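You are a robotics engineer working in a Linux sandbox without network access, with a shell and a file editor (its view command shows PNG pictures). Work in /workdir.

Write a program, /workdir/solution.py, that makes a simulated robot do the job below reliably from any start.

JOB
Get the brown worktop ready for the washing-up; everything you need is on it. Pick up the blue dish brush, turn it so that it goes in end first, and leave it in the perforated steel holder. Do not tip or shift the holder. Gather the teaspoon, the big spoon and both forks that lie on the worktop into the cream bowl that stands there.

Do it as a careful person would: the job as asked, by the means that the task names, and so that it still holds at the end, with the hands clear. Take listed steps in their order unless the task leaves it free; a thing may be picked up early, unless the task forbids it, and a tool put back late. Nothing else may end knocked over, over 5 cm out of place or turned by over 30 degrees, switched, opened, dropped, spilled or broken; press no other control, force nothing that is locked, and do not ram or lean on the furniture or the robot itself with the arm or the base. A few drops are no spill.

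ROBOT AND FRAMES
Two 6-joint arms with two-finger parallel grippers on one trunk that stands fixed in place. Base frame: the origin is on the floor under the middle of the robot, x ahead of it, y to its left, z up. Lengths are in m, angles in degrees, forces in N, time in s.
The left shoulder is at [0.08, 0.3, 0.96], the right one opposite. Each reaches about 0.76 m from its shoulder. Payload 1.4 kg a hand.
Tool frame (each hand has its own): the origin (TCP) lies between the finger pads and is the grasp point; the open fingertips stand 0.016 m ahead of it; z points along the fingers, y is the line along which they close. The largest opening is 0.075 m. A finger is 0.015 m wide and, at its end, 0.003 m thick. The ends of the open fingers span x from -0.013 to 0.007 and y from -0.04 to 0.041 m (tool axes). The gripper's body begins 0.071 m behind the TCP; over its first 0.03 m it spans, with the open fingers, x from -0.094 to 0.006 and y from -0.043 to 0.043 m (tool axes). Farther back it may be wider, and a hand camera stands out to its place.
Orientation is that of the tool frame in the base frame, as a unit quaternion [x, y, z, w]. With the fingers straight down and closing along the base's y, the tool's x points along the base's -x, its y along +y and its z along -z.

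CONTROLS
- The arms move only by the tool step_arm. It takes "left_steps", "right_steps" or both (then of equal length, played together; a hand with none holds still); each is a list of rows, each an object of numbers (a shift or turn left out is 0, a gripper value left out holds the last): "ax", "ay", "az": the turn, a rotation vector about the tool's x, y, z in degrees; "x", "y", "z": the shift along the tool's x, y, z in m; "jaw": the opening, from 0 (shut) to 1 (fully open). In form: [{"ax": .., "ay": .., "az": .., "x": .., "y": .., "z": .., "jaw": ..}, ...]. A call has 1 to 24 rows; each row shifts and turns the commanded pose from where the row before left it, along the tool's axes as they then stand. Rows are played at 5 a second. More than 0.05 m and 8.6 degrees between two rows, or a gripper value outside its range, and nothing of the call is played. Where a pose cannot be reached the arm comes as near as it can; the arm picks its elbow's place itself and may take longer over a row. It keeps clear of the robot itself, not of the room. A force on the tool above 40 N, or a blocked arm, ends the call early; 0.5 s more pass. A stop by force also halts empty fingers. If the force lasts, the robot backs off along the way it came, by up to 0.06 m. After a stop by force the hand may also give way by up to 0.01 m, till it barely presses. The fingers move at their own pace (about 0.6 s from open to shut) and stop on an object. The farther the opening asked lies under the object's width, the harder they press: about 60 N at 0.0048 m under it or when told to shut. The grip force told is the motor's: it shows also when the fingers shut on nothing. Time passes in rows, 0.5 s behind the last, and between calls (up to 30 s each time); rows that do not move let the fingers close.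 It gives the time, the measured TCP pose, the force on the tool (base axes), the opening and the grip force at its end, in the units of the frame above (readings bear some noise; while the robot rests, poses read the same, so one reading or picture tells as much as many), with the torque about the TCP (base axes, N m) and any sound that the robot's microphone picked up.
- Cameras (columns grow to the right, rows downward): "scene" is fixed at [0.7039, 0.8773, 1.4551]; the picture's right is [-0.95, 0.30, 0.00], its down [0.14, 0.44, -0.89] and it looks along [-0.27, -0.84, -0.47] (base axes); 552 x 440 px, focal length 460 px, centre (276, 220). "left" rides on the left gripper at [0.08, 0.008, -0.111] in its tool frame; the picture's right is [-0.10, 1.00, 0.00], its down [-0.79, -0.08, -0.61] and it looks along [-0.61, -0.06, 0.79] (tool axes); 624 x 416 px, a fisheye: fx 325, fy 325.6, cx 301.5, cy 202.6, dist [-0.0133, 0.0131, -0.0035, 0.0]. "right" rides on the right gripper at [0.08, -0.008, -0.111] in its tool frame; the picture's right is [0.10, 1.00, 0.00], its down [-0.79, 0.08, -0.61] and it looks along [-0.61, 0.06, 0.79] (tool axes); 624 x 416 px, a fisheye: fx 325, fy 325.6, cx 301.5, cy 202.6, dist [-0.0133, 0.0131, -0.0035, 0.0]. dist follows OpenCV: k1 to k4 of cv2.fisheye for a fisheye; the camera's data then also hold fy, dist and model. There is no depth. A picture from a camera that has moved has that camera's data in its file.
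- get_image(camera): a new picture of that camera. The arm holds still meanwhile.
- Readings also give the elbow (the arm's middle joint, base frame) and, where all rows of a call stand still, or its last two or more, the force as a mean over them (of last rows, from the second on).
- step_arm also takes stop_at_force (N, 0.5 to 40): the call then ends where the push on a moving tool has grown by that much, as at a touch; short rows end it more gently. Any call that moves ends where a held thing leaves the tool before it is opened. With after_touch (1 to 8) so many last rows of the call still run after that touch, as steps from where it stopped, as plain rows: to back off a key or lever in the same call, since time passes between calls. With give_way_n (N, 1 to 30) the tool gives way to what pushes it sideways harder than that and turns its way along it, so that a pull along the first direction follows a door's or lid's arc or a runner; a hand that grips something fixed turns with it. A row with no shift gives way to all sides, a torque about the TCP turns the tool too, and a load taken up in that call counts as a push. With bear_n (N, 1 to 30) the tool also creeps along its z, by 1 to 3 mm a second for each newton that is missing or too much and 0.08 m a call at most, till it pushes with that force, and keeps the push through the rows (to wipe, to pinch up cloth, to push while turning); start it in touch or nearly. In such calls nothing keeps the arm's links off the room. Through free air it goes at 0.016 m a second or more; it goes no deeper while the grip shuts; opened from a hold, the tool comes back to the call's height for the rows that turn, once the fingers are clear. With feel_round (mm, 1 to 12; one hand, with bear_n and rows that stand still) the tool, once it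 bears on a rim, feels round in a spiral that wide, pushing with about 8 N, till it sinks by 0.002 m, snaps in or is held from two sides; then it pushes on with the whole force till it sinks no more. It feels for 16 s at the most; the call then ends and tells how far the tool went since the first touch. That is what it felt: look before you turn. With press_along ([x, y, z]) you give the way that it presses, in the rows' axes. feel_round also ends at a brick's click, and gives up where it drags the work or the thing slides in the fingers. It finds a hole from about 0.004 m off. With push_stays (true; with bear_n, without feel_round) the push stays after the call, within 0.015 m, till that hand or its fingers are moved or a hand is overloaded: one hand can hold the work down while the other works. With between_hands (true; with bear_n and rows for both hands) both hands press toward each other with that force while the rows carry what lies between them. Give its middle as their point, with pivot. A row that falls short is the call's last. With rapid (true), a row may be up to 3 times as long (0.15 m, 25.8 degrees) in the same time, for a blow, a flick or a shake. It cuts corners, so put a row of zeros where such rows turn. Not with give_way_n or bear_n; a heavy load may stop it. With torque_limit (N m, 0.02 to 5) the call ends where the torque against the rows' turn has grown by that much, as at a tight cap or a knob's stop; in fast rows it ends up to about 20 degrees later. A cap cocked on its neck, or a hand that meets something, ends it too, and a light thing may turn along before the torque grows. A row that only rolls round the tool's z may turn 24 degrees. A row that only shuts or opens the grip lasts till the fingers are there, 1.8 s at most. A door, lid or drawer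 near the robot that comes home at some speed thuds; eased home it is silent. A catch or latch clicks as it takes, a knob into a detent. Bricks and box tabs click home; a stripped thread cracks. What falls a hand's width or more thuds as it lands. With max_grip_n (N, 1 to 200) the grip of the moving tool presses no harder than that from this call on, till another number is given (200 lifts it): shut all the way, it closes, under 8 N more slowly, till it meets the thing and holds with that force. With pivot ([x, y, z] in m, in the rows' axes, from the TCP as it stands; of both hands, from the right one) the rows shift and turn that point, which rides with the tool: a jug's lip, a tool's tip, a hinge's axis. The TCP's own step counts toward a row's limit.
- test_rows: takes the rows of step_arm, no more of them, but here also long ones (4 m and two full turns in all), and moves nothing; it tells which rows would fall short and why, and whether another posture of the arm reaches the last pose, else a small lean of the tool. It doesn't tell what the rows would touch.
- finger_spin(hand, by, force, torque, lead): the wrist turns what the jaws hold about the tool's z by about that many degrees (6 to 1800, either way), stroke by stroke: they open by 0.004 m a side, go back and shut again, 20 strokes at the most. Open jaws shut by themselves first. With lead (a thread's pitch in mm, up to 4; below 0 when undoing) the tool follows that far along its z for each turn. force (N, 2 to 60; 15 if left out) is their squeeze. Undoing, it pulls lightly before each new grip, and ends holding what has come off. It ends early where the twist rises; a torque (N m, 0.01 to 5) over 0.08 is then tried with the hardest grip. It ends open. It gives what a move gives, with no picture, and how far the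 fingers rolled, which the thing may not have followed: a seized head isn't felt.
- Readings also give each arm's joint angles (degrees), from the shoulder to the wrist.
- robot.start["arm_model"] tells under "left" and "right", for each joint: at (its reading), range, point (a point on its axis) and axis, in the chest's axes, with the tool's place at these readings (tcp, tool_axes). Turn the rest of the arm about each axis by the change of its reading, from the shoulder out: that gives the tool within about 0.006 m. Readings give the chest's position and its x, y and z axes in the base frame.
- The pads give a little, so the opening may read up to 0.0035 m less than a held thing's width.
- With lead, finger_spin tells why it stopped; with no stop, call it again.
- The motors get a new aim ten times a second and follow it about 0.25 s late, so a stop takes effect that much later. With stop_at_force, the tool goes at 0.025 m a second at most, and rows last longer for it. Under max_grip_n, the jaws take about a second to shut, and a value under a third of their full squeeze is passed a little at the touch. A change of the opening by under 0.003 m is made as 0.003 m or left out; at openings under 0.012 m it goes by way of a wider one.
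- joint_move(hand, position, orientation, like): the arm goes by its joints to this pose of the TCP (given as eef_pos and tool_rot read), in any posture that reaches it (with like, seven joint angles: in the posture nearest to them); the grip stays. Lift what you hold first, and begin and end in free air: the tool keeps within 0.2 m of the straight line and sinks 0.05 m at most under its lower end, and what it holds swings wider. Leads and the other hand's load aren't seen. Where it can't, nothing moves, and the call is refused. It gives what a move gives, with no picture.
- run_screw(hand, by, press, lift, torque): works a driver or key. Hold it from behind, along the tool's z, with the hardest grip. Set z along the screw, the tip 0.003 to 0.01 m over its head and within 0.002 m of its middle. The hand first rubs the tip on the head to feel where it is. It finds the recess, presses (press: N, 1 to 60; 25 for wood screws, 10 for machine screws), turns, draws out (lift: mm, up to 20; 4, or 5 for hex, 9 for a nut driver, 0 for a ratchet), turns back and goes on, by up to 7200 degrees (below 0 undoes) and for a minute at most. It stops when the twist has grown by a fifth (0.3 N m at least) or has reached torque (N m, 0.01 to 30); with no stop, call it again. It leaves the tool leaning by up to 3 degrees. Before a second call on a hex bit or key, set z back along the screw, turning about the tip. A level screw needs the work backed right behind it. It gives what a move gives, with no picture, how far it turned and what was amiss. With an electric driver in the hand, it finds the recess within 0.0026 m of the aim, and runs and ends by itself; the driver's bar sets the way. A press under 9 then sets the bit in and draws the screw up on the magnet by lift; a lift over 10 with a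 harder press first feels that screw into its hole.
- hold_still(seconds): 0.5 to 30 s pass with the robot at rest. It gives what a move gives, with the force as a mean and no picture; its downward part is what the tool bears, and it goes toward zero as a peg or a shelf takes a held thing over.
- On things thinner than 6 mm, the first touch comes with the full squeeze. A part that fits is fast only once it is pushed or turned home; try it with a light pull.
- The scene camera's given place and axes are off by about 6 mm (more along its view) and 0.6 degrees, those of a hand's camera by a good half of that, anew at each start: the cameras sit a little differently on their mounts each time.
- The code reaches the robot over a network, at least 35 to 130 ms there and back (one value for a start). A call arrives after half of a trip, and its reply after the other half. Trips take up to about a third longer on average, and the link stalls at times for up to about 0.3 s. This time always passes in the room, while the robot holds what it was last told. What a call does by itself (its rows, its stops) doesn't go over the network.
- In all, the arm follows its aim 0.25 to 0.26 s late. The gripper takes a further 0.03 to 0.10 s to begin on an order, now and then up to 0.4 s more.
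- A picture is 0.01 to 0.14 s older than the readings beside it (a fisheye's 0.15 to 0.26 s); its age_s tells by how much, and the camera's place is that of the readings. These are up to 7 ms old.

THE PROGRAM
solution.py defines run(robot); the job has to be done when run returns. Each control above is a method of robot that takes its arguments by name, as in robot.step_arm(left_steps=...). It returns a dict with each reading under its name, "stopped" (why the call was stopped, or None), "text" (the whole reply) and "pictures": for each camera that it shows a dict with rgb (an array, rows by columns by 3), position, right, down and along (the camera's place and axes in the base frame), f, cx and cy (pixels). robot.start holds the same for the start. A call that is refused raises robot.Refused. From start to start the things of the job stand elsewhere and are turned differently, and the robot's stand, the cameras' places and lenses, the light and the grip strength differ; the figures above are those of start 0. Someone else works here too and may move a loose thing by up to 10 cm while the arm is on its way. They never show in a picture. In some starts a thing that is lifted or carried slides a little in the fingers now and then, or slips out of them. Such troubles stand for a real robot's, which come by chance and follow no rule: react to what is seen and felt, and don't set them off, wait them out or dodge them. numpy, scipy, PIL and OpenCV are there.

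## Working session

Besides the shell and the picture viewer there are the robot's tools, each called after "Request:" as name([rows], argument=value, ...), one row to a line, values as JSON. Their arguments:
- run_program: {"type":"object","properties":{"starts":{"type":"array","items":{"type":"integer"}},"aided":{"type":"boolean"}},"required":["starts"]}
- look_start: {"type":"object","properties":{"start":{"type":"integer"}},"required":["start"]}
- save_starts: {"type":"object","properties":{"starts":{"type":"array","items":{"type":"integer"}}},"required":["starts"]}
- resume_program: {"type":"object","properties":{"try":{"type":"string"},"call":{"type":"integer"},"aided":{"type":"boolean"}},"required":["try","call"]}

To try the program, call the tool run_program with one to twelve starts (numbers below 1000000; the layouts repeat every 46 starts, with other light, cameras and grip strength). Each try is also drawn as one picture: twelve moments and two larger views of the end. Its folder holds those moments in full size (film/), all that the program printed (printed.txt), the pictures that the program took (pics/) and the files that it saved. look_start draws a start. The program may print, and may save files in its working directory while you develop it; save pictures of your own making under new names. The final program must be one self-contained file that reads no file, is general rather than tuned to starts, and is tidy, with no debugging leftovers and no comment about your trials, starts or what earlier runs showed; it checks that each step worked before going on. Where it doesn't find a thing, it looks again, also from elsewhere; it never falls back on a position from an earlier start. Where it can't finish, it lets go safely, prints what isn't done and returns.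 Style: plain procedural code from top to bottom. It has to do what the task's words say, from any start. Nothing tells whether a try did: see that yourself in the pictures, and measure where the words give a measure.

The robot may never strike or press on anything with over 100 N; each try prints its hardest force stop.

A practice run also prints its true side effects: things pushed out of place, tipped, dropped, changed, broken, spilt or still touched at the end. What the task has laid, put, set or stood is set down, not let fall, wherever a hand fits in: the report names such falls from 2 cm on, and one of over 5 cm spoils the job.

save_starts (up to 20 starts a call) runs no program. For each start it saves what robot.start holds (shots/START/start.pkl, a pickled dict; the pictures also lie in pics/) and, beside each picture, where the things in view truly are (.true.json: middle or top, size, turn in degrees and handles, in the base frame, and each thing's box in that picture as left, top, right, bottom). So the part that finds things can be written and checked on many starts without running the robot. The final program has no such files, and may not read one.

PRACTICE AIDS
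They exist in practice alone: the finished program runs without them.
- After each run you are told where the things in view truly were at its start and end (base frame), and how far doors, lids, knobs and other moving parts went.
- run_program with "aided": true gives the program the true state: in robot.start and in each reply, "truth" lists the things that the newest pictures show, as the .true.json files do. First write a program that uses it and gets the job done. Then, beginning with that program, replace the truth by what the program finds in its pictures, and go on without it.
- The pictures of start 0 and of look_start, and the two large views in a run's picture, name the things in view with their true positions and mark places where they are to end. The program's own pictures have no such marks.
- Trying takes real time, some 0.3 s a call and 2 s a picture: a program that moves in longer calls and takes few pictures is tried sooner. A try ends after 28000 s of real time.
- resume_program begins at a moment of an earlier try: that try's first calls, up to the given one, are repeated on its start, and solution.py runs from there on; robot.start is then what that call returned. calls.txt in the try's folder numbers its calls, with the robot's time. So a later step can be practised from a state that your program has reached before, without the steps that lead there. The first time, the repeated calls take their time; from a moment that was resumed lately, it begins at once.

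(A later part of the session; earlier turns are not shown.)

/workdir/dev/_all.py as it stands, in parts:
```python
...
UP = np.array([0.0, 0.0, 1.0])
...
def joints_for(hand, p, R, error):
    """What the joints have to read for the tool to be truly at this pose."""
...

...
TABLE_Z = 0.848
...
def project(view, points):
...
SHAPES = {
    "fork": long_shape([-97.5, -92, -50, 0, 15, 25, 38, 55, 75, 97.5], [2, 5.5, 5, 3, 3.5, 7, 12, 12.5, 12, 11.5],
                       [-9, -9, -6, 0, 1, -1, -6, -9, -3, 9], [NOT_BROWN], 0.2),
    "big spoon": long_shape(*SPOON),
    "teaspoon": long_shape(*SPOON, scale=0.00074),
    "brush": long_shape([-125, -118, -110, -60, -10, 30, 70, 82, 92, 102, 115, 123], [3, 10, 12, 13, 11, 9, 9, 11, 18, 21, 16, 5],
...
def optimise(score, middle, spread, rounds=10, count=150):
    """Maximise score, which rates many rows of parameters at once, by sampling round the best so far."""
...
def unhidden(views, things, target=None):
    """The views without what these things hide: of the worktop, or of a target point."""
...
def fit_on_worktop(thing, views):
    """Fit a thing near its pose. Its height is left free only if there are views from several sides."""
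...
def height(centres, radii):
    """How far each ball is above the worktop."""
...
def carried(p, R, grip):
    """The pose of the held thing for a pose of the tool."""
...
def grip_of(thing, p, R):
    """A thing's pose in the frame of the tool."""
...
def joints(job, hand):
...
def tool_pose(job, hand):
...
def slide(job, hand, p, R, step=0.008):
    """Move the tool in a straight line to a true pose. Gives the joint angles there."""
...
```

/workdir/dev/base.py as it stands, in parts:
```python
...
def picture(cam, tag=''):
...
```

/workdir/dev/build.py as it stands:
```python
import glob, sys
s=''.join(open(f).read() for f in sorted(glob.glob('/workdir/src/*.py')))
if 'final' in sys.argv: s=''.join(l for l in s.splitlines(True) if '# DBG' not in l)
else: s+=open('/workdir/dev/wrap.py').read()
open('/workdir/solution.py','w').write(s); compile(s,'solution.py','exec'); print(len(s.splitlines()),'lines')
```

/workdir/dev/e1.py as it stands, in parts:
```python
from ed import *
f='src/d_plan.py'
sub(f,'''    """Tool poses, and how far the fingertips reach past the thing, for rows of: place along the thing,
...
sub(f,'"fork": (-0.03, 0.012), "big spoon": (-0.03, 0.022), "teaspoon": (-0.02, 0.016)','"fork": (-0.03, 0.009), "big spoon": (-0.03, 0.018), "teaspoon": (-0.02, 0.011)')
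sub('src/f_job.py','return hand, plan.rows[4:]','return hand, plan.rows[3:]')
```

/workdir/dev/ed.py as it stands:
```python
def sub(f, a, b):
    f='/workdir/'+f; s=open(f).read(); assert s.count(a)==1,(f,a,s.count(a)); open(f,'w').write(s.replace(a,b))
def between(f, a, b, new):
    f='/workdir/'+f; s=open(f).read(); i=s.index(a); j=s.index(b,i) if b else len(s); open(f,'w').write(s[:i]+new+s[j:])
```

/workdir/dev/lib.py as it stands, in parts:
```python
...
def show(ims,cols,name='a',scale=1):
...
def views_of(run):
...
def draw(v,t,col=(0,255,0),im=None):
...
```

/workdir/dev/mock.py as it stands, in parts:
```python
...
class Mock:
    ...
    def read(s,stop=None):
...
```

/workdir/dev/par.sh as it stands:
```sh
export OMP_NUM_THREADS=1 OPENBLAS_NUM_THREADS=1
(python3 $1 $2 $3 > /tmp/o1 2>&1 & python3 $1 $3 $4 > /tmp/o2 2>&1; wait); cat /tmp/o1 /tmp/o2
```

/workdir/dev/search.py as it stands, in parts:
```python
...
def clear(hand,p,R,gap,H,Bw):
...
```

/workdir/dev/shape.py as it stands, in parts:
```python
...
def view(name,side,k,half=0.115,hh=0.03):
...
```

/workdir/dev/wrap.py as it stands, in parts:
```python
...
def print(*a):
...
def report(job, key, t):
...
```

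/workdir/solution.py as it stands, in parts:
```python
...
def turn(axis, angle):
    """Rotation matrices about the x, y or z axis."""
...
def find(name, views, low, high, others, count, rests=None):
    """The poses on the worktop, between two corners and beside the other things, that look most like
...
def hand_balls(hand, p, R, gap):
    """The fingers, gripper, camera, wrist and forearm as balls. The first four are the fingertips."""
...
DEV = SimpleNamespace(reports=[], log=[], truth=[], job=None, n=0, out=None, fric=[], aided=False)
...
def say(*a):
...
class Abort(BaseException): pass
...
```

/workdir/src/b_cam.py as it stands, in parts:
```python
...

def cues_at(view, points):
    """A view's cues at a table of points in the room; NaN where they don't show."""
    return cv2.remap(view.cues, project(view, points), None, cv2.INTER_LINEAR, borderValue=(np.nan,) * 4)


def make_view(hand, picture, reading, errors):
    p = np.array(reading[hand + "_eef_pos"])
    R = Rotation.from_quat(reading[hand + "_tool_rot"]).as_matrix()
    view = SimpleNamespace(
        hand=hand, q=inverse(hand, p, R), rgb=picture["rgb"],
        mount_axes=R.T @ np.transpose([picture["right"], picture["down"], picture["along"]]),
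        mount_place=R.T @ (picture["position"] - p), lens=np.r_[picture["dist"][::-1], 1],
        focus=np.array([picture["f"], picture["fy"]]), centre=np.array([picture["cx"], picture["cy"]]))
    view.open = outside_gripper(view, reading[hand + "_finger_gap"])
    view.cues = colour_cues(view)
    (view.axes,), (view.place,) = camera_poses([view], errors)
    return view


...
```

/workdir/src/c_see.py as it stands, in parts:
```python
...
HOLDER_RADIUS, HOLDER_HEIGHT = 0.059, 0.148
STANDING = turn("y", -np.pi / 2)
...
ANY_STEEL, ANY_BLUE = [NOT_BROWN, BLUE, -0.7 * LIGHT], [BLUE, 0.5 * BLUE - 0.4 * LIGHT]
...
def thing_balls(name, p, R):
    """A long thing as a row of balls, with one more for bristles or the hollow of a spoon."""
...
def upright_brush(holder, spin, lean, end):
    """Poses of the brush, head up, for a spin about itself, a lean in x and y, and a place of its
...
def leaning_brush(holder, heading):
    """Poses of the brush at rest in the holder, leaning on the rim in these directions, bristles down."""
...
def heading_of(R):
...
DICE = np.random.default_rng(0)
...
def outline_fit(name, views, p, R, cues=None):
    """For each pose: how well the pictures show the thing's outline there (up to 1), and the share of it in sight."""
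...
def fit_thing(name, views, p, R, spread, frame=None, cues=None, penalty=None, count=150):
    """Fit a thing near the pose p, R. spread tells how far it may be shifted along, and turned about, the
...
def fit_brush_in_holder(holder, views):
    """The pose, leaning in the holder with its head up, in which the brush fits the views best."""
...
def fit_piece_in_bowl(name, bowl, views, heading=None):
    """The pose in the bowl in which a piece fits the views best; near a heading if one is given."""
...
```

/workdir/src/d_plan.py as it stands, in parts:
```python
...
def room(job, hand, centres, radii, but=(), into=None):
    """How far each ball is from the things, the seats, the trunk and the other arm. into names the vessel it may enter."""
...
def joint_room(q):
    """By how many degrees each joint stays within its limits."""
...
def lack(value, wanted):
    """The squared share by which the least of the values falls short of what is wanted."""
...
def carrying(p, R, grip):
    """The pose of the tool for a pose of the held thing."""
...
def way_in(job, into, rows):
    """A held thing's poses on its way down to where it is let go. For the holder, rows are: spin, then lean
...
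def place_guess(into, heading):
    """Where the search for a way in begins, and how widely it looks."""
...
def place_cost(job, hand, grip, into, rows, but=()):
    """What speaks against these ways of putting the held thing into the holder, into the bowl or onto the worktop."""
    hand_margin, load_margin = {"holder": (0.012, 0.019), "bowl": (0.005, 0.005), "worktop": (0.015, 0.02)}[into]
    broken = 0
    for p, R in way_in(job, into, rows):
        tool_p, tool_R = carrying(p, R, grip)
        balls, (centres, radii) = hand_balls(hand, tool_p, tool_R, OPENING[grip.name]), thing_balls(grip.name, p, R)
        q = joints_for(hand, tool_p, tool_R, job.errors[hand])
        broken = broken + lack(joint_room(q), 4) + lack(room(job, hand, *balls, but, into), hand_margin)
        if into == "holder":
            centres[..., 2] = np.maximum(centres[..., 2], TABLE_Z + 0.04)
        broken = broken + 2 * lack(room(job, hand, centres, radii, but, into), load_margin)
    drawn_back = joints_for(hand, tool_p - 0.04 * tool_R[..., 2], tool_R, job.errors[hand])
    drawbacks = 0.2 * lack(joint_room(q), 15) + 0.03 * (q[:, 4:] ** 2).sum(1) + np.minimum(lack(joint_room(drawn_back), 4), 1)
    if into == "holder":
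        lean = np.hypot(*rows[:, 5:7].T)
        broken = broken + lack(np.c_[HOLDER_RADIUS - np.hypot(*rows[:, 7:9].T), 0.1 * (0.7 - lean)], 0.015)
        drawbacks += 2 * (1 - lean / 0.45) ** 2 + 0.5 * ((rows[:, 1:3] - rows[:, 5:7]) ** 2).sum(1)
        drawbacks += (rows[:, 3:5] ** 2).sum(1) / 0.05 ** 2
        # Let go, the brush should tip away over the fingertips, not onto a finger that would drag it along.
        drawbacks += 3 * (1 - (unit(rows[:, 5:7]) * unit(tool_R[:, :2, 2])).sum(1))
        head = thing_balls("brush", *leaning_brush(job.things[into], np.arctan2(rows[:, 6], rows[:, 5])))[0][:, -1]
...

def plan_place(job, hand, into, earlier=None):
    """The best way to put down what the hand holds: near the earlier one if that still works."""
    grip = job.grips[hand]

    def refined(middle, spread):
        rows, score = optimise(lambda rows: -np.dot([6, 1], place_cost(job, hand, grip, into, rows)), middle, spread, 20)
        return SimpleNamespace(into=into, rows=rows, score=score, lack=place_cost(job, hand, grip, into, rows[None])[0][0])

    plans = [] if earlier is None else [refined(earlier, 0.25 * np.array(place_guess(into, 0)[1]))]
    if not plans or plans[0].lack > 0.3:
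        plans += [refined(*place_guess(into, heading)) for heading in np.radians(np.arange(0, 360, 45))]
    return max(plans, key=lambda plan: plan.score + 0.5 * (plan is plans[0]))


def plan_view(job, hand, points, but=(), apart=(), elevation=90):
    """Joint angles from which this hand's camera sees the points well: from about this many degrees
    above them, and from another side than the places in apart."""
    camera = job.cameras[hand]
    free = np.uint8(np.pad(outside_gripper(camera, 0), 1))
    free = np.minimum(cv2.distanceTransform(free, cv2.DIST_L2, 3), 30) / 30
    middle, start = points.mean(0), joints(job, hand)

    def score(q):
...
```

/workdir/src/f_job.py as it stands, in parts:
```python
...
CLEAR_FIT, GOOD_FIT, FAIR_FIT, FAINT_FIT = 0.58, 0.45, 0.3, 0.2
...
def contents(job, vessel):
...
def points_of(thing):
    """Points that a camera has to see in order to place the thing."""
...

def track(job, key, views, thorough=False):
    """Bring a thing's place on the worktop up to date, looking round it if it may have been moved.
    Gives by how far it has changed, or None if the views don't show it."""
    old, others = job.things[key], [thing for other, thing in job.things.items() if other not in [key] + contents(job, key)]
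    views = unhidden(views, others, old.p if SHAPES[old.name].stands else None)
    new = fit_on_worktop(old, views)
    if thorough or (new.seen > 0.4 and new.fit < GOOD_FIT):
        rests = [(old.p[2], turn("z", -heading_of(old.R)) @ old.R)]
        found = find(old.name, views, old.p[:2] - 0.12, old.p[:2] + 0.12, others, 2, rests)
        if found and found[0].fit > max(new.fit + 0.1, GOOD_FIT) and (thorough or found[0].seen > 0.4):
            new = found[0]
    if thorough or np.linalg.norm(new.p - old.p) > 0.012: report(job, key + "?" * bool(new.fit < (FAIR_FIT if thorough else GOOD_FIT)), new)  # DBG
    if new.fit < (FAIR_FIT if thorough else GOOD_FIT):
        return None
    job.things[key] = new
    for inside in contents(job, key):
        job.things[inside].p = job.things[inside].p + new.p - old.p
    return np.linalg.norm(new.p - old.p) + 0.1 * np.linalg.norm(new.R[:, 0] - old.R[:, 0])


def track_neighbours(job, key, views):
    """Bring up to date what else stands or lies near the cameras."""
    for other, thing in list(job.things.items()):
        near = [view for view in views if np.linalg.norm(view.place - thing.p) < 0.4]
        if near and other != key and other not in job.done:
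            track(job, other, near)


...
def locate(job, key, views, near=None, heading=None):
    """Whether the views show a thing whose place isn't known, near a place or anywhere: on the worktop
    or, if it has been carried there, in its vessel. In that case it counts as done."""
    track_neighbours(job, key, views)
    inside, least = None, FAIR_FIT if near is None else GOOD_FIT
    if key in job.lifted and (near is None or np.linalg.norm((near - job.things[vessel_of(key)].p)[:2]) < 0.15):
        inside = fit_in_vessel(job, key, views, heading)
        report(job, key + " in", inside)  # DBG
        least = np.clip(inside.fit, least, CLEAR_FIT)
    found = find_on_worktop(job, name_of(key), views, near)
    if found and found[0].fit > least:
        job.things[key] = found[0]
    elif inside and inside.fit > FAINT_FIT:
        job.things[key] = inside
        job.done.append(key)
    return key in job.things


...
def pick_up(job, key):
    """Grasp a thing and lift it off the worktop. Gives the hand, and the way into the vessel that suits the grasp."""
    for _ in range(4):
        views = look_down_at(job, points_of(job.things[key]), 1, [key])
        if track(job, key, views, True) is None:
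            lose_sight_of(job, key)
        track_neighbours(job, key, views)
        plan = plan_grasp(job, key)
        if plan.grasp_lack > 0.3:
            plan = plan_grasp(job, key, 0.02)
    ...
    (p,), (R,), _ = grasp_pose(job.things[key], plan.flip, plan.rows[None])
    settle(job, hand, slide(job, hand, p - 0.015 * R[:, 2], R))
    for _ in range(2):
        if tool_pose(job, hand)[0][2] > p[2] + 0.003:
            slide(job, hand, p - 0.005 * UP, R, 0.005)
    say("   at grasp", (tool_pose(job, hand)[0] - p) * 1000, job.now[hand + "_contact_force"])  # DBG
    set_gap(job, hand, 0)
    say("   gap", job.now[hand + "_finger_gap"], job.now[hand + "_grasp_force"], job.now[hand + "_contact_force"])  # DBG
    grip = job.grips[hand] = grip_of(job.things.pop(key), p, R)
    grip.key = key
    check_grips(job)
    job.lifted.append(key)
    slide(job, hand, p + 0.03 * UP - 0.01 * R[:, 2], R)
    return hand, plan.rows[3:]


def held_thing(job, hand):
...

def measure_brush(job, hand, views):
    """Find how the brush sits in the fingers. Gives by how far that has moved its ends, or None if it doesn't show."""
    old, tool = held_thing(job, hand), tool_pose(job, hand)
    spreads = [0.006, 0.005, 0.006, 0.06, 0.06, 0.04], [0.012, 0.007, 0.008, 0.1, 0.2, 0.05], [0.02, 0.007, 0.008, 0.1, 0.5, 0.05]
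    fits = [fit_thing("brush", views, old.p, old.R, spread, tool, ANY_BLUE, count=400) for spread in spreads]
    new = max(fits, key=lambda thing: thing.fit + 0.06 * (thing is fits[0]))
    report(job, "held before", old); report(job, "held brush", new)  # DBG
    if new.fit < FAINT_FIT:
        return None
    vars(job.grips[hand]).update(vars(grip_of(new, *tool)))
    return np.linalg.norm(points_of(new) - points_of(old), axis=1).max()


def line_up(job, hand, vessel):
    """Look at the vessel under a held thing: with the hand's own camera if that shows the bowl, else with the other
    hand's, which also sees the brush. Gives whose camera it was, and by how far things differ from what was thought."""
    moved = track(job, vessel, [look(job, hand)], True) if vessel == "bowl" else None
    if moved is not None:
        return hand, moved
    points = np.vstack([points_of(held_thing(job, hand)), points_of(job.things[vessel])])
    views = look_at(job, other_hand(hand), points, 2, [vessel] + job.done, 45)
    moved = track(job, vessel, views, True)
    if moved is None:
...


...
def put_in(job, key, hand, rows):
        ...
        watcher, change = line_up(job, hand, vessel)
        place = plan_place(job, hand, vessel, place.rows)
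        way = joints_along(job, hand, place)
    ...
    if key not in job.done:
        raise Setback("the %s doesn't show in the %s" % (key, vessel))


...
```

```bash
cd /workdir/dev && cat > e2.py <<'E'
from ed import *
f='src/d_plan.py'
sub(f,'''    broken = 0
    for p, R in way_in(job, into, rows):''','''    broken = drawbacks = 0
    for p, R in way_in(job, into, rows):''')
sub(f,'''        broken = broken + lack(joint_room(q), 4) + lack(room(job, hand, *balls, but, into), hand_margin)
''','''        broken = broken + lack(joint_room(q), 4) + lack(room(job, hand, *balls, but, into), hand_margin)
        drawbacks = drawbacks + (0.6 if into == "holder" else 0.07) * lack(joint_room(q), 15)
''')
sub(f,'''    drawbacks = 0.2 * lack(joint_room(q), 15) + 0.03 * (q[:, 4:] ** 2).sum(1) + np.minimum''','''    drawbacks += 0.03 * (q[:, 4:] ** 2).sum(1) + np.minimum''')
between(f,'def plan_place(','def plan_view(','''def plan_place(job, hand, into, earlier=None, stay=False):
    """The best way to put down what the hand holds: near the earlier one if that still works, and if
    stay is set, beginning near the arm's present posture."""
    grip = job.grips[hand]

    def score(rows):
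        top = joints_for(hand, *carrying(*way_in(job, into, rows)[0], grip), job.errors[hand])
        change = np.minimum(((top - joints(job, hand)) ** 2).sum(1), 0.5)
        return -np.dot([6, 1], place_cost(job, hand, grip, into, rows)) - 8 * stay * change

    def refined(middle, spread):
        rows, rating = optimise(score, middle, spread, 20)
        return SimpleNamespace(into=into, rows=rows, score=rating, lack=place_cost(job, hand, grip, into, rows[None])[0][0])

    plans = [] if earlier is None else [refined(earlier, 0.25 * np.array(place_guess(into, 0)[1]))]
    if not plans or plans[0].lack > 0.3:
        plans += [refined(*place_guess(into, heading)) for heading in np.radians(np.arange(0, 360, 45))]
    return max(plans, key=lambda plan: plan.score + 0.5 * (plan is plans[0]))


''')
sub('src/f_job.py','place = plan_place(job, hand, vessel, place.rows)','place = plan_place(job, hand, vessel, place.rows, True)')
E
python3 e2.py && time bash par.sh t_rob.py 0 23 46
```

```text
 0 x0.72 - - lean  34/-22 dir  -52 by 0.41 0.28 off  31 room 28@3 | 1.4/0.13 -/0.04 -/0.05 -/0.09
 1 x0.69 - - lean  22/  0 dir   46 by 0.09 0.40 off   4 room 14@2 | 0.4/0.33 -/0.03 -/0.02 -/0.02
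 2 x0.70 - - lean  18/-11 dir -121 by 0.69 0.43 off  93 room  4@2 | -/0.06 0.4/0.04 -/0.08 0.1/0.06
 3 x0.62 - - lean  18/  5 dir   93 by 0.41 0.36 off  28 room 13@5 | -/0.01 -/0.03 -/0.03 0.1/0.08
 4 x0.67 - 0.1 lean  36/ -8 dir   13 by 0.13 0.16 off   6 room 12@3 | -/0.03 0.2/0.08 0.1/0.02 -/0.03
 5 x0.56 - - lean  19/  5 dir  -70 by 0.46 0.40 off   8 room 12@5 | -/0.02 -/0.02 -/0.04 -/0.02
 6 x0.73 - - lean  24/ -2 dir   64 by 0.47 0.38 off  13 room 14@2 | -/0.08 0.1/1.20 -/0.02 -/0.02
 7 x0.69 - - lean  18/  9 dir  120 by 0.78 0.40 off  67 room  7@2 | 0.1/0.07 -/0.10 -/0.06 -/0.03
 8 x0.66 - - lean  19/ -0 dir   27 by 0.15 0.43 off   1 room 15@2 | -/0.03 -/0.05 0.2/1.29 -/0.03
 9 x0.67 - - lean  19/  1 dir   22 by 0.18 0.43 off   1 room 14@2 | -/0.03 -/0.02 -/0.03 -/0.05
10 x0.63 - - lean  14/  0 dir   -8 by 0.29 0.43 off   1 room 15@2 | -/0.02 -/0.04 -/0.04 -/0.02
11 x0.57 - - lean  14/ -0 dir    1 by 0.38 0.43 off   0 room 17@2 | -/0.03 -/0.02 -/0.02 -/0.02
12 x0.67 - - lean  18/ -0 dir   12 by 0.22 0.42 off   1 room 15@2 | -/0.02 -/0.03 -/0.04 -/0.05
13 x0.63 - - lean  22/ -4 dir   10 by 0.19 0.40 off   1 room 44@2 | -/0.03 -/0.02 -/0.02 -/0.05
14 x0.57 - - lean  21/ -4 dir  -73 by 0.38 0.38 off  10 room 14@5 | -/0.07 -/0.07 -/0.00 -/0.06
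15 x0.66 - - lean  15/  0 dir  -99 by 0.59 0.35 off  50 room 10@2 | -/0.07 -/0.04 -/0.05 -/0.04
16 x0.69 - - lean  23/  1 dir   43 by 0.18 0.41 off   2 room 15@2 | -/0.05 -/0.04 -/0.10 -/0.08
17 x0.69 - - lean  18/  2 dir -126 by 0.76 0.42 off  90 room  7@2 | -/0.07 0.1/0.06 -/0.06 -/0.09
18 x0.71 - - lean  14/-17 dir -129 by 0.78 0.41 off  86 room  6@2 | 0.2/0.08 -/0.09 -/0.05 -/0.09
19 x0.68 - - lean  13/-10 dir -109 by 0.62 0.37 off  60 room  8@2 | 0.1/0.03 -/0.05 0.1/0.08 -/0.03
20 x0.67 - - lean  21/ -2 dir   -9 by 0.22 0.41 off   1 room 24@2 | -/0.02 -/0.09 -/0.04 -/0.02
21 x0.69 - - lean  12/  8 dir  135 by 0.66 0.30 off  75 room  7@2 | 0.1/0.13 0.1/0.06 0.6/0.23 0.2/0.06
22 x0.69 - - lean  14/  9 dir -111 by 0.84 0.40 off  70 room  7@2 | -/0.13 -/0.05 -/0.05 -/0.09
23 x0.75 - - lean  30/-10 dir  -72 by 0.22 0.32 off  20 room 14@2 | 0.6/0.02 -/0.03 -/0.06 -/0.05
24 x0.65 - - lean  16/-23 dir  -89 by 0.47 0.31 off  42 room 10@2 | -/0.07 -/0.03 -/0.02 -/0.02
25 x0.70 - - lean  24/  0 dir   58 by 0.23 0.40 off   4 room 23@2 | -/0.02 -/0.03 -/0.02 -/0.02
26 x0.69 - - lean  13/ -3 dir -116 by 0.72 0.39 off  69 room  7@2 | -/0.04 -/0.04 -/0.07 0.8/0.11
27 x0.67 - - lean  17/ -0 dir  -11 by 0.22 0.42 off   1 room 15@2 | -/0.03 -/0.06 -/0.01 -/0.05
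29 x0.65 - - lean  17/ -0 dir   15 by 0.21 0.42 off   0 room 15@2 | -/0.01 -/0.02 -/0.05 -/0.05
30 x0.63 - - lean  33/ -2 dir  -16 by 0.14 0.25 off  19 room 15@3 | -/0.08 5.4/0.35 0.1/0.02 -/0.04
31 x0.67 - - lean  21/ -3 dir   14 by 0.21 0.40 off   1 room 25@2 | -/0.03 -/0.10 -/0.02 -/0.02
32 x0.72 - - lean  18/ 22 dir  148 by 0.69 0.44 off  91 room  7@2 | -/0.04 0.1/0.09 -/0.16 -/0.04
33 x0.72 - - lean  26/ -7 dir   60 by 0.17 0.35 off   5 room 15@2 | -/0.02 -/0.04 -/0.01 -/0.04
34 x0.67 - - lean  33/-10 dir   10 by 0.29 0.20 off   3 room 15@3 | -/0.02 2.7/0.11 1.9/0.17 0.3/0.08
35 x0.66 - - lean  13/-10 dir  -96 by 0.71 0.33 off  50 room  9@2 | 0.1/0.05 -/0.04 -/0.08 -/0.05
36 x0.67 - - lean  17/ 11 dir  120 by 0.78 0.34 off  60 room  9@2 | -/0.02 -/0.04 -/0.05 0.1/0.08
37 x0.62 - - lean  14/ -2 dir   21 by 0.27 0.42 off   1 room 15@2 | -/0.03 -/0.02 -/0.02 -/0.03
38 x0.68 - - lean  18/ -0 dir   34 by 0.17 0.42 off   1 room 15@2 | 0.1/0.10 -/0.14 -/0.01 -/0.06
39 x0.69 - - lean  21/  0 dir   38 by 0.14 0.40 off   2 room 15@2 | -/0.07 -/0.03 -/0.13 -/0.02
40 x0.62 - - lean  27/  1 dir    7 by 0.06 0.37 off   6 room 35@3 | -/0.04 -/0.02 -/0.08 0.1/0.04
41 x0.71 - - lean  23/ -1 dir   59 by 0.20 0.40 off   7 room 14@2 | 0.1/0.03 -/0.04 -/0.02 -/0.08
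42 x0.68 - - lean  19/ -0 dir   33 by 0.15 0.42 off   1 room 15@2 | -/0.04 0.2/0.03 -/0.09 -/0.02
43 x0.66 - - lean  11/  7 dir -106 by 0.69 0.39 off  69 room  8@2 | 0.1/0.04 -/0.07 0.1/0.11 -/0.03
44 x0.67 - - lean  18/ -0 dir   13 by 0.22 0.42 off   0 room 15@2 | -/0.02 -/0.04 -/0.03 -/0.02
45 x0.73 - - lean  26/  1 dir   64 by 0.19 0.37 off  12 room 13@2 | -/0.06 -/0.02 -/0.15 -/0.08
real	3m43.016s
user	6m46.928s
sys	0m0.349s
```

```bash
cd /workdir/dev && cat > e3.py <<'E'
from ed import *
f='src/c_see.py'
between(f,'def leaning_brush(','def heading_of(','''def leaning_brush(holder, heading, rise=0.005):
    """Poses of the brush leaning on the holder's rim in these directions, bristles down, with its
    handle's end against the wall at this height."""
    way, rise = np.c_[np.cos(heading), np.sin(heading)], rise + 0 * heading
    lean = np.arctan2(0.1, HOLDER_HEIGHT + 0.003 - rise)
    return upright_brush(holder, heading, lean[:, None] * way, np.c_[-0.044 * way, rise])


''')
between(f,'def fit_brush_in_holder(','def fit_piece_in_bowl(','''def fit_brush_in_holder(holder, views):
    """The pose, leaning in the holder with its head up or caught higher in it, in which the brush fits the views best."""
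    fits = []
    for rise in 0.005, 0.005, 0.04, 0.07, 0.1, 0.125, 0.15:
        p, R = leaning_brush(holder, DICE.uniform(-np.pi, np.pi, 200), rise)
        best = outline_fit("brush", views, p, R, ANY_BLUE)[0].argmax()
        fits.append(fit_thing("brush", views, p[best], R[best], [0.004, 0.004, 0.004, 0.1, 0.05, 0.05], cues=ANY_BLUE))
    return max(fits, key=lambda thing: thing.fit - 0.1 * caught_high(thing))


def caught_high(thing):
    """Whether a thing is the brush with its handle's end well above the holder's floor."""
    return thing.name == "brush" and thing_balls("brush", thing.p, thing.R)[0][0, 2] > TABLE_Z + 0.05


''')
E
python3 e3.py && cat > t_in.py <<'E'
from lib import *
import re
runs=sorted(os.path.basename(d) for d in glob.glob('/workdir/runs/01[234]_*'))[int(sys.argv[1]):int(sys.argv[2])]
for run in runs:
    V,st,C=views_of(run); log=open(f'/workdir/runs/{run}/log.txt').read()
    for m in re.finditer(r'\[(\d+)\] (holder|brush in) +(\S+) at \[(.*?)\]',log):
        n=int(m[1]); p=np.array(m[4].split(),float)/1e3
        if m[2]=='holder': holder=SimpleNamespace(name='holder',p=np.r_[p,TABLE_Z],R=STANDING); continue
        vs=[V[i] for i in sorted(V) if i<=n][-2:]; T=[t for v in vs for t in v.truth if t['name']=='dish brush'][0]
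        t0=time.time(); t=fit_brush_in_holder(holder,vs); print(run,n,'was',m[3],'now %.2f'%t.fit,((t.p-T['centre'])*1e3).round(),'yaw',round(np.degrees(heading_of(t.R))),T['yaw'],'tilt',round(np.degrees(np.arccos(t.R[2,2]))),T['tilt'],'tail %.0f'%((thing_balls('brush',t.p,t.R)[0][0,2]-TABLE_Z)*1e3),caught_high(t),'%.1fs'%(time.time()-t0))
E
bash par.sh t_in.py 0 10 30
```

```text
012_start0 120 was 0.29/1.00 now 0.40 [-3. -3. -9.] yaw -89 -73.0 tilt 55 47 tail -6 False 0.3s
012_start1 99 was 0.39/1.00 now 0.54 [  8.   8. -12.] yaw 118 113.0 tilt 51 47 tail -7 False 0.3s
012_start3 97 was 0.32/1.00 now 0.47 [ 1.  0. -9.] yaw 103 104.0 tilt 49 47 tail 0 False 0.4s
013_start50 112 was 0.59/1.00 now 0.57 [5. 6. 1.] yaw 88 74.0 tilt 55 47 tail 3 False 0.3s
013_start53 110 was 0.43/1.00 now 0.78 [-1. -0. -2.] yaw 152 150.0 tilt 26 23 tail 85 True 0.3s
013_start56 98 was 0.75/0.94 now 0.77 [-1. -0. -2.] yaw 82 79.0 tilt 51 47 tail 4 False 0.3s
013_start57 97 was 0.76/1.00 now 0.75 [-1. -2. -8.] yaw 5 4.0 tilt 47 47 tail 1 False 0.3s
013_start60 100 was 0.75/1.00 now 0.74 [ 1.  1. -6.] yaw 131 132.0 tilt 46 47 tail 5 False 0.3s
013_start61 117 was 0.70/1.00 now 0.69 [ 1.  2. -3.] yaw 128 128.0 tilt 47 46 tail 6 False 0.3s
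013_start63 106 was 0.60/1.00 now 0.60 [-1. -2. -7.] yaw -131 -128.0 tilt 48 46 tail -0 False 0.3s
014_start17 109 was 0.36/1.00 now 0.32 [-7. 17. 24.] yaw 121 117.0 tilt 38 47 tail 46 False 0.3s
014_start18 101 was 0.42/1.00 now 0.46 [ -0. -16.  30.] yaw -107 -84.0 tilt 50 47 tail 38 False 0.3s
014_start2 307 was 0.59/1.00 now 0.58 [-5.  6. -7.] yaw 33 32.0 tilt 51 46 tail -2 False 0.3s
014_start23 199 was 0.53/1.00 now 0.52 [ 2.  1. -9.] yaw 48 46.0 tilt 48 47 tail -1 False 0.3s
014_start32 109 was 0.30/1.00 now 0.32 [ -0. -16.  21.] yaw -123 -103.0 tilt 48 48 tail 36 False 0.3s
014_start4 112 was 0.60/1.00 now 0.60 [-3. -4. -5.] yaw 5 6.0 tilt 49 47 tail 0 False 0.3s
014_start52 112 was 0.52/1.00 now 0.50 [ -5.  -3. -11.] yaw 55 55.0 tilt 47 46 tail -2 False 0.3s
014_start53 117 was 0.46/1.00 now 0.46 [-2. -2. -5.] yaw 93 90.0 tilt 49 47 tail 3 False 0.3s
```

```bash
cd /workdir/dev && cat > t_in2.py <<'E'
from lib import *
ims=[]
for a in sys.argv[1:]:
    run,n=a.split(':'); n=int(n); V,st,C=views_of(run)
    holder=[th for m,k,t,th,_ in st['reports'] if m==n][-1]['holder']; vs=[V[i] for i in sorted(V) if i<=n][-2:]
    t=fit_brush_in_holder(holder,vs)
    for v in vs:
        im=draw(v,t); draw(v,holder,(255,0,0),im); c=project(v,t.p).astype(int); x=np.clip(c[0]-150,0,624-300); y=np.clip(c[1]-150,0,116)
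        ims.append(im[y:y+300,x:x+300].copy())
show(ims,4,scale=1.15)
E
python3 t_in2.py 014_start17:109 014_start18:101 014_start32:109 014_start53:117
```

```text
(no output)
```

View /workdir/view/a.png

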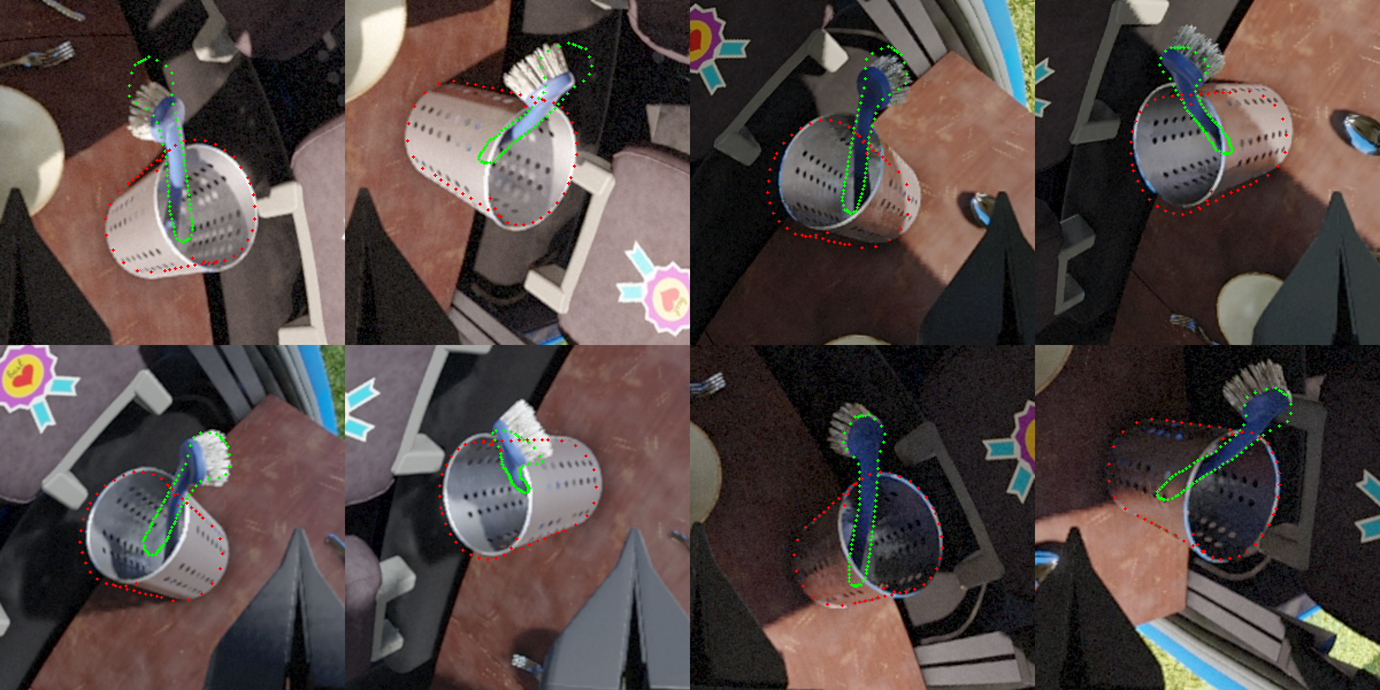

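```bash
cd /workdir/dev && cat > e4.py <<'E'
from ed import *
f='src/b_cam.py'
between(f,'def cues_at(','def make_view(','''def cues_at(view, points):
    """A view's cues at a table of points in the room; NaN where they don't show."""
    cues = cv2.remap(view.cues, project(view, points), None, cv2.INTER_LINEAR, borderValue=(np.nan,) * 4)
    if view.rim:
        share = (view.rim.p[2] - points[..., 2:]) / (view.place[2] - points[..., 2:])
        crossing = points + share * (view.place - points)
        cues[(share[..., 0] > 0) & (np.linalg.norm(crossing - view.rim.p, axis=-1) > view.rim.radius)] = np.nan
    return cues


''')
sub(f,'''rgb=picture["rgb"],
''','''rgb=picture["rgb"], rim=None,
''')
f='src/c_see.py'
sub(f,'''    fits = []
    for rise in''','''    rim = SimpleNamespace(p=holder.p + HOLDER_HEIGHT * UP, radius=HOLDER_RADIUS - 0.003)
    views, fits = [SimpleNamespace(**{**vars(view), "rim": rim}) for view in views], []
    for rise in''')
E
python3 e4.py && bash par.sh t_in.py 0 10 30
```

```text
012_start0 120 was 0.29/1.00 now 0.66 [-4. -1. -9.] yaw -74 -73.0 tilt 48 47 tail 1 False 0.5s
012_start1 99 was 0.39/1.00 now 0.76 [  8.   8. -12.] yaw 117 113.0 tilt 51 47 tail -6 False 0.5s
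012_start3 97 was 0.32/1.00 now 0.60 [ 1. -0. -9.] yaw 104 104.0 tilt 48 47 tail 0 False 0.5s
013_start50 112 was 0.59/1.00 now 0.75 [-0. -3. -8.] yaw 76 74.0 tilt 50 47 tail -1 False 0.5s
013_start53 110 was 0.43/1.00 now 0.78 [-0. -1. -3.] yaw 152 150.0 tilt 26 23 tail 84 True 0.5s
013_start56 98 was 0.75/0.94 now 0.81 [-3. -3. -4.] yaw 79 79.0 tilt 48 47 tail 6 False 0.5s
013_start57 97 was 0.76/1.00 now 0.81 [-2. -3. -8.] yaw 5 4.0 tilt 46 47 tail 2 False 0.5s
013_start60 100 was 0.75/1.00 now 0.76 [ 1.  1. -8.] yaw 131 132.0 tilt 46 47 tail 3 False 0.5s
013_start61 117 was 0.70/1.00 now 0.69 [ 1.  2. -3.] yaw 128 128.0 tilt 47 46 tail 6 False 0.5s
013_start63 106 was 0.60/1.00 now 0.60 [-1. -3. -7.] yaw -132 -128.0 tilt 49 46 tail -1 False 0.5s
014_start17 109 was 0.36/1.00 now 0.57 [ 4.  6. -7.] yaw 127 117.0 tilt 50 47 tail -1 False 0.5s
014_start18 101 was 0.42/1.00 now 0.61 [-13.   6.   7.] yaw -82 -84.0 tilt 45 47 tail 21 False 0.5s
014_start2 307 was 0.59/1.00 now 0.85 [-6.  5. -6.] yaw 33 32.0 tilt 49 46 tail 2 False 0.5s
014_start23 199 was 0.53/1.00 now 0.79 [ 1.  1. -9.] yaw 47 46.0 tilt 47 47 tail -0 False 0.5s
014_start32 109 was 0.30/1.00 now 0.42 [ 4.  0. -7.] yaw -109 -103.0 tilt 47 48 tail 4 False 0.5s
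014_start4 112 was 0.60/1.00 now 0.83 [-5. -4. -5.] yaw 5 6.0 tilt 48 47 tail 2 False 0.5s
014_start52 112 was 0.52/1.00 now 0.79 [ -3.  -2. -11.] yaw 55 55.0 tilt 47 46 tail -3 False 0.5s
014_start53 117 was 0.46/1.00 now 0.65 [ 5.  3. -5.] yaw 100 90.0 tilt 51 47 tail 1 False 0.5s
```

```bash
cd /workdir/dev && cat > e5.py <<'E'
from ed import *
f='src/f_job.py'
sub(f,'''    views = unhidden(views, others, old.p if SHAPES[old.name].stands else None)
    new = fit_on_worktop(old, views)
    if thorough or (new.seen > 0.4 and new.fit < GOOD_FIT):
''','''    if caught_high(old) and "holder" in job.things:
        new = fit_brush_in_holder(job.things["holder"], views)
    else:
        views = unhidden(views, others, old.p if SHAPES[old.name].stands else None)
        new = fit_on_worktop(old, views)
    if not caught_high(old) and (thorough or (new.seen > 0.4 and new.fit < GOOD_FIT)):
''')
sub(f,'''    or, if it has been carried there, in its vessel. In that case it counts as done."""''','''    or, if it has been carried there, in its vessel. If it rests in that, it counts as done."""''')
sub(f,'''        job.things[key] = inside
        job.done.append(key)
''','''        job.things[key] = inside
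        if not caught_high(inside):
            job.done.append(key)
''')
sub(f,'''    grip = job.grips[hand] = grip_of(job.things.pop(key), p, R)
''','''    thing = job.things.pop(key)
    grip = job.grips[hand] = grip_of(thing, p, R)
''')
sub(f,'''    slide(job, hand, p + 0.03 * UP - 0.01 * R[:, 2], R)
''','''    slide(job, hand, p + (0.11 * UP if caught_high(thing) else 0.03 * UP - 0.01 * R[:, 2]), R)
''')
sub(f,'''the %s doesn't show in the %s" % (key, vessel))''','''the %s hasn't come to rest in the %s" % (key, vessel))''')
sub(f,'''    """Grasp a thing and lift it off the worktop. Gives''','''    """Grasp a thing and lift it clear. Gives''')
between(f,'def measure_brush(','def line_up(','''def measure_brush(job, hand, views):
    """Find how the brush sits in the fingers. Gives by how far that has moved its ends, or None if it doesn't show."""
    old, tool, grip = held_thing(job, hand), tool_pose(job, hand), job.grips[hand]
    still, slid, swung = [0.006, 0.005, 0.006, 0.06, 0.06, 0.04], [0.012, 0.007, 0.008, 0.1, 0.2, 0.05], [0.02, 0.007, 0.008, 0.1, 0.5, 0.05]
    fits = [fit_thing("brush", views, *carried(*tool, guess), spread, tool, ANY_BLUE, count=400)
            for guess, spread in ((grip, still), (grip, slid), (grip.at_first, slid), (grip.at_first, swung))]
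    new = max(fits, key=lambda thing: thing.fit + 0.06 * (thing is fits[0]))
    report(job, "held before", old); report(job, "held brush", new)  # DBG
    if new.fit < FAINT_FIT:
        return None
    vars(grip).update(vars(grip_of(new, *tool)))
    return np.linalg.norm(points_of(new) - points_of(old), axis=1).max()


''')
sub(f,'''    grip.key = key
''','''    grip.key, grip.at_first = key, grip_of(thing, p, R)
''')
E
python3 e5.py && cd /workdir && python3 dev/build.py && (timeout 500 python3 dev/mock.py 7 slip:brush:3 2>&1 | tail -15)
```

```text
1499 lines
[73] EVENT ['slip', 'brush', '3']
[74] Setback: the brush isn't in the fingers.
[254] calls 254 real 95 s cpu 101
[254] {'brush': 30, 'teaspoon': 13, 'big spoon': 25, 'fork': 24, 'fork2': 16}
```

```bash
cd /workdir/dev && cat > e6.py <<'E'
from ed import *
f='src/f_job.py'
between(f,'def track(','def track_neighbours(','''def refit(job, key, views, thorough):
    """Fit a thing to the views where it was on the worktop, and round that place if it may have been moved."""
    old, others = job.things[key], [thing for other, thing in job.things.items() if other not in [key] + contents(job, key)]
    views = unhidden(views, others, old.p if SHAPES[old.name].stands else None)
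    new = fit_on_worktop(old, views)
    if thorough or (new.seen > 0.4 and new.fit < GOOD_FIT):
        rests = [(old.p[2], turn("z", -heading_of(old.R)) @ old.R)]
        found = find(old.name, views, old.p[:2] - 0.12, old.p[:2] + 0.12, others, 2, rests)
        if found and found[0].fit > max(new.fit + 0.1, GOOD_FIT) and (thorough or found[0].seen > 0.4):
            return found[0]
    return new


def track(job, key, views, thorough=False):
    """Bring a thing's place up to date. Gives by how far it has changed, or None if the views don't show it there."""
    old = job.things[key]
    if caught_high(old) and "holder" in job.things:
        new = fit_brush_in_holder(job.things["holder"], views)
    else:
        new = refit(job, key, views, thorough)
    if thorough or np.linalg.norm(new.p - old.p) > 0.012: report(job, key + "?" * bool(new.fit < (FAIR_FIT if thorough else GOOD_FIT)), new)  # DBG
    if new.fit < (FAIR_FIT if thorough else GOOD_FIT) or caught_high(new) != caught_high(old):
        return None
    job.things[key] = new
    for inside in contents(job, key):
        job.things[inside].p = job.things[inside].p + new.p - old.p
    return np.linalg.norm(new.p - old.p) + 0.1 * np.linalg.norm(new.R[:, 0] - old.R[:, 0])


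''')
E
python3 e6.py && cat > wedge.py <<'E'

_lower = lower
def lower(job, hand, way):
    if job.grips[hand].name != 'brush' or hasattr(DEV, 'wedged'): return _lower(job, hand, way)
    DEV.wedged = True; H = job.things['holder']; g = job.grips[hand]; n = 20000
    a, spin = DICE.uniform(-np.pi, np.pi, (2, n)); w = np.c_[np.cos(a), np.sin(a)]
    poses = [carrying(*upright_brush(H, spin, w * 0.98, np.c_[-0.036 * w, np.full(n, z)]), g) for z in (0.2, 0.16, 0.125, 0.098)]
    qs = np.array([joints_for(hand, p, R, job.errors[hand]) for p, R in poses])
    c = sum(lack(joint_room(q), 10) + 3 * lack(room(job, hand, *hand_balls(hand, p, R, .06), (), 'holder'), .012) for q, (p, R) in zip(qs, poses)) + 0.02 * ((qs[0] - way[0]) ** 2).sum(1)
    say('WEDGE', c.min()); return _lower(job, hand, qs[:, c.argmin()])
put_away0 = put_away
def put_away(job, key):
    if key != 'brush': raise Abort()
    put_away0(job, key)
E
cd /workdir && python3 dev/build.py && cat dev/wedge.py >> solution.py
```

```text
1505 lines
```

Request:
run_program(starts=[10,13,7], aided=true)

```text
start 10: the program ran to its end; ended at 293 s after 145 calls; force stops 0; side effects: none; picture: runs/015_start10/film.png
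truly, at the start (base frame, m): dish brush middle [0.463, -0.432, 0.868], turned 14.0 degrees; cutlery holder top [0.627, -0.272, 0.852], turned -121.0 degrees; teaspoon middle [0.381, -0.234, 0.855], turned -139.0 degrees; bowl top [0.424, -0.062, 0.863], turned -90.0 degrees; spoon middle [0.42, -0.335, 0.857], turned 0.0 degrees; fork middle [0.559, 0.1, 0.859], turned 160.0 degrees; fork middle [0.573, 0.322, 0.859], turned -172.0 degrees; salt shaker middle [0.59, 0.444, 0.892], turned -90.0 degrees; cutlery drawer middle [0.49, 0.274, 0.564], slid to 0.0 (shut 0.0, open 0.3); bowl middle [0.424, -0.062, 0.879], turned -90.0 degrees; bowl middle [0.418, -0.021, 0.6], turned -90.0 degrees; bowl middle [0.418, -0.039, 0.6], turned -91.0 degrees
truly, at the end (base frame, m): dish brush middle [0.65, -0.263, 0.957], turned -2.0 degrees; cutlery holder top [0.627, -0.272, 0.852], turned -120.0 degrees; teaspoon middle [0.381, -0.234, 0.855], turned -139.0 degrees; bowl top [0.424, -0.062, 0.863], turned -90.0 degrees; spoon middle [0.42, -0.335, 0.857], turned 0.0 degrees; fork middle [0.559, 0.1, 0.859], turned 160.0 degrees; fork middle [0.573, 0.322, 0.859], turned -172.0 degrees; rosette sticker middle [0.739, -0.244, 1.12], turned -90.0 degrees; passenger headrest middle [0.797, -0.253, 1.1], slid to -0.0 (shut 0.0, open 0.06); cutlery holder middle [0.627, -0.272, 0.922], turned -120.0 degrees; sliding worktop middle [0.497, -0.16, 0.837], slid to 0.0 (shut 0.0, open 0.305); salt shaker middle [0.59, 0.444, 0.892], turned -90.0 degrees; bowl middle [0.424, -0.062, 0.879], turned -90.0 degrees
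truly, parts that move: cutlery drawer slides from 0 (shut) to 300 (open) mm: 0 at the start, 0 to 0 on the way, 0 at the end; narrow seat headrest slides from 0 (shut) to 60 (open) mm: -0 at the start, -0 to -0 on the way, -0 at the end; sliding worktop slides from 0 (shut) to 305 (open) mm: 0 at the start, 0 to 0 on the way, 0 at the end; passenger headrest slides from 0 (shut) to 60 (open) mm: -0 at the start, -0 to -0 on the way, -0 at the end
[86] Setback: the right hand doesn't get where it should.
[145] aborted
[145] calls 145 real 364 s cpu 61

start 13: the program ran to its end; ended at 414 s after 149 calls; force stops 0; side effects: none; picture: runs/015_start13/film.png
truly, at the start (base frame, m): dish brush middle [0.549, -0.428, 0.868], turned 16.0 degrees; cutlery holder top [0.629, -0.18, 0.852], turned -158.0 degrees; teaspoon middle [0.432, -0.225, 0.855], turned 135.0 degrees; bowl top [0.412, -0.056, 0.863], turned -86.0 degrees; spoon middle [0.47, -0.335, 0.857], turned 0.0 degrees; fork middle [0.447, 0.097, 0.859], turned 5.0 degrees; fork middle [0.453, 0.204, 0.859], turned -154.0 degrees; salt shaker middle [0.64, 0.435, 0.892], turned -90.0 degrees; cutlery drawer middle [0.54, 0.274, 0.564], slid to 0.0 (shut 0.0, open 0.3); bowl middle [0.412, -0.056, 0.879], turned -86.0 degrees; bowl middle [0.468, -0.021, 0.6], turned -90.0 degrees
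truly, at the end (base frame, m): dish brush middle [0.716, -0.193, 0.863], turned -132.0 degrees; teaspoon middle [0.432, -0.225, 0.855], turned 135.0 degrees; bowl top [0.412, -0.056, 0.863], turned -86.0 degrees; spoon middle [0.47, -0.335, 0.857], turned 0.0 degrees; fork middle [0.447, 0.097, 0.859], turned 5.0 degrees; fork middle [0.453, 0.204, 0.859], turned -154.0 degrees; rosette sticker middle [0.789, -0.244, 1.12], turned -90.0 degrees; passenger headrest middle [0.847, -0.253, 1.1], slid to -0.0 (shut 0.0, open 0.06); cutlery holder middle [0.629, -0.179, 0.922], turned -158.0 degrees; sliding worktop middle [0.547, -0.16, 0.837], slid to 0.0 (shut 0.0, open 0.305); bowl middle [0.412, -0.056, 0.879], turned -86.0 degrees; narrow seat headrest middle [0.848, 0.133, 1.091], slid to -0.0 (shut 0.0, open 0.06); salt shaker middle [0.64, 0.435, 0.892], turned -90.0 degrees
truly, parts that move: cutlery drawer slides from 0 (shut) to 300 (open) mm: 0 at the start, 0 to 0 on the way, 0 at the end; sliding worktop slides from 0 (shut) to 305 (open) mm: 0 at the start, 0 to 0 on the way, 0 at the end; narrow seat headrest slides from 0 (shut) to 60 (open) mm: -0 at the start, -0 to -0 on the way, -0 at the end; passenger headrest slides from 0 (shut) to 60 (open) mm: -0 at the start, -0 to -0 on the way, -0 at the end; plate drawer slides from 0 (shut) to 300 (open) mm: 0 at the start, 0 to 0 on the way, 0 at the end
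[109] Setback: the brush hasn't come to rest in the holder.
[140] Setback: the brush can't be reached where it lies.
[143] Setback: the brush can't be reached where it lies.
[146] Setback: the brush can't be reached where it lies.
Setback: the brush can't be reached where it lies.
[149] aborted
[149] calls 149 real 817 s cpu 440

start 7: the program ran to its end; ended at 186 s after 100 calls; force stops 0; side effects: none; picture: runs/015_start7/film.png
truly, at the start (base frame, m): dish brush middle [0.631, -0.415, 0.868], turned 174.0 degrees; cutlery holder top [0.694, -0.25, 0.852], turned -82.0 degrees; teaspoon middle [0.416, -0.24, 0.855], turned -140.0 degrees; bowl top [0.507, -0.073, 0.863], turned -91.0 degrees; spoon middle [0.47, -0.335, 0.857], turned 0.0 degrees; fork middle [0.572, 0.058, 0.859], turned -7.0 degrees; fork middle [0.606, 0.28, 0.859], turned 75.0 degrees; salt shaker middle [0.693, 0.39, 0.892], turned -90.0 degrees; cutlery drawer middle [0.54, 0.274, 0.564], slid to 0.0 (shut 0.0, open 0.3); bowl middle [0.507, -0.073, 0.879], turned -91.0 degrees; bowl middle [0.468, -0.021, 0.6], turned -90.0 degrees
truly, at the end (base frame, m): dish brush middle [0.745, -0.091, 0.912], turned -138.0 degrees; teaspoon middle [0.416, -0.24, 0.855], turned -140.0 degrees; bowl top [0.505, -0.071, 0.863], turned -91.0 degrees; spoon middle [0.47, -0.335, 0.857], turned 0.0 degrees; fork middle [0.572, 0.058, 0.859], turned -7.0 degrees; fork middle [0.606, 0.28, 0.859], turned 75.0 degrees; bowl middle [0.505, -0.071, 0.879], turned -91.0 degrees; sliding worktop middle [0.547, -0.16, 0.837], slid to 0.0 (shut 0.0, open 0.305); cutlery holder middle [0.695, -0.252, 0.922], turned -82.0 degrees; rosette sticker middle [0.789, -0.244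, 1.12], turned -90.0 degrees; passenger headrest middle [0.847, -0.253, 1.1], slid to -0.0 (shut 0.0, open 0.06)
truly, parts that move: cutlery drawer slides from 0 (shut) to 300 (open) mm: 0 at the start, 0 to 0 on the way, 0 at the end; sliding worktop slides from 0 (shut) to 305 (open) mm: 0 at the start, 0 to 0 on the way, 0 at the end; narrow seat headrest slides from 0 (shut) to 60 (open) mm: -0 at the start, -0 to -0 on the way, -0 at the end; passenger headrest slides from 0 (shut) to 60 (open) mm: -0 at the start, -0 to -0 on the way, -0 at the end
[100] aborted
[100] calls 100 real 225 s cpu 40
```

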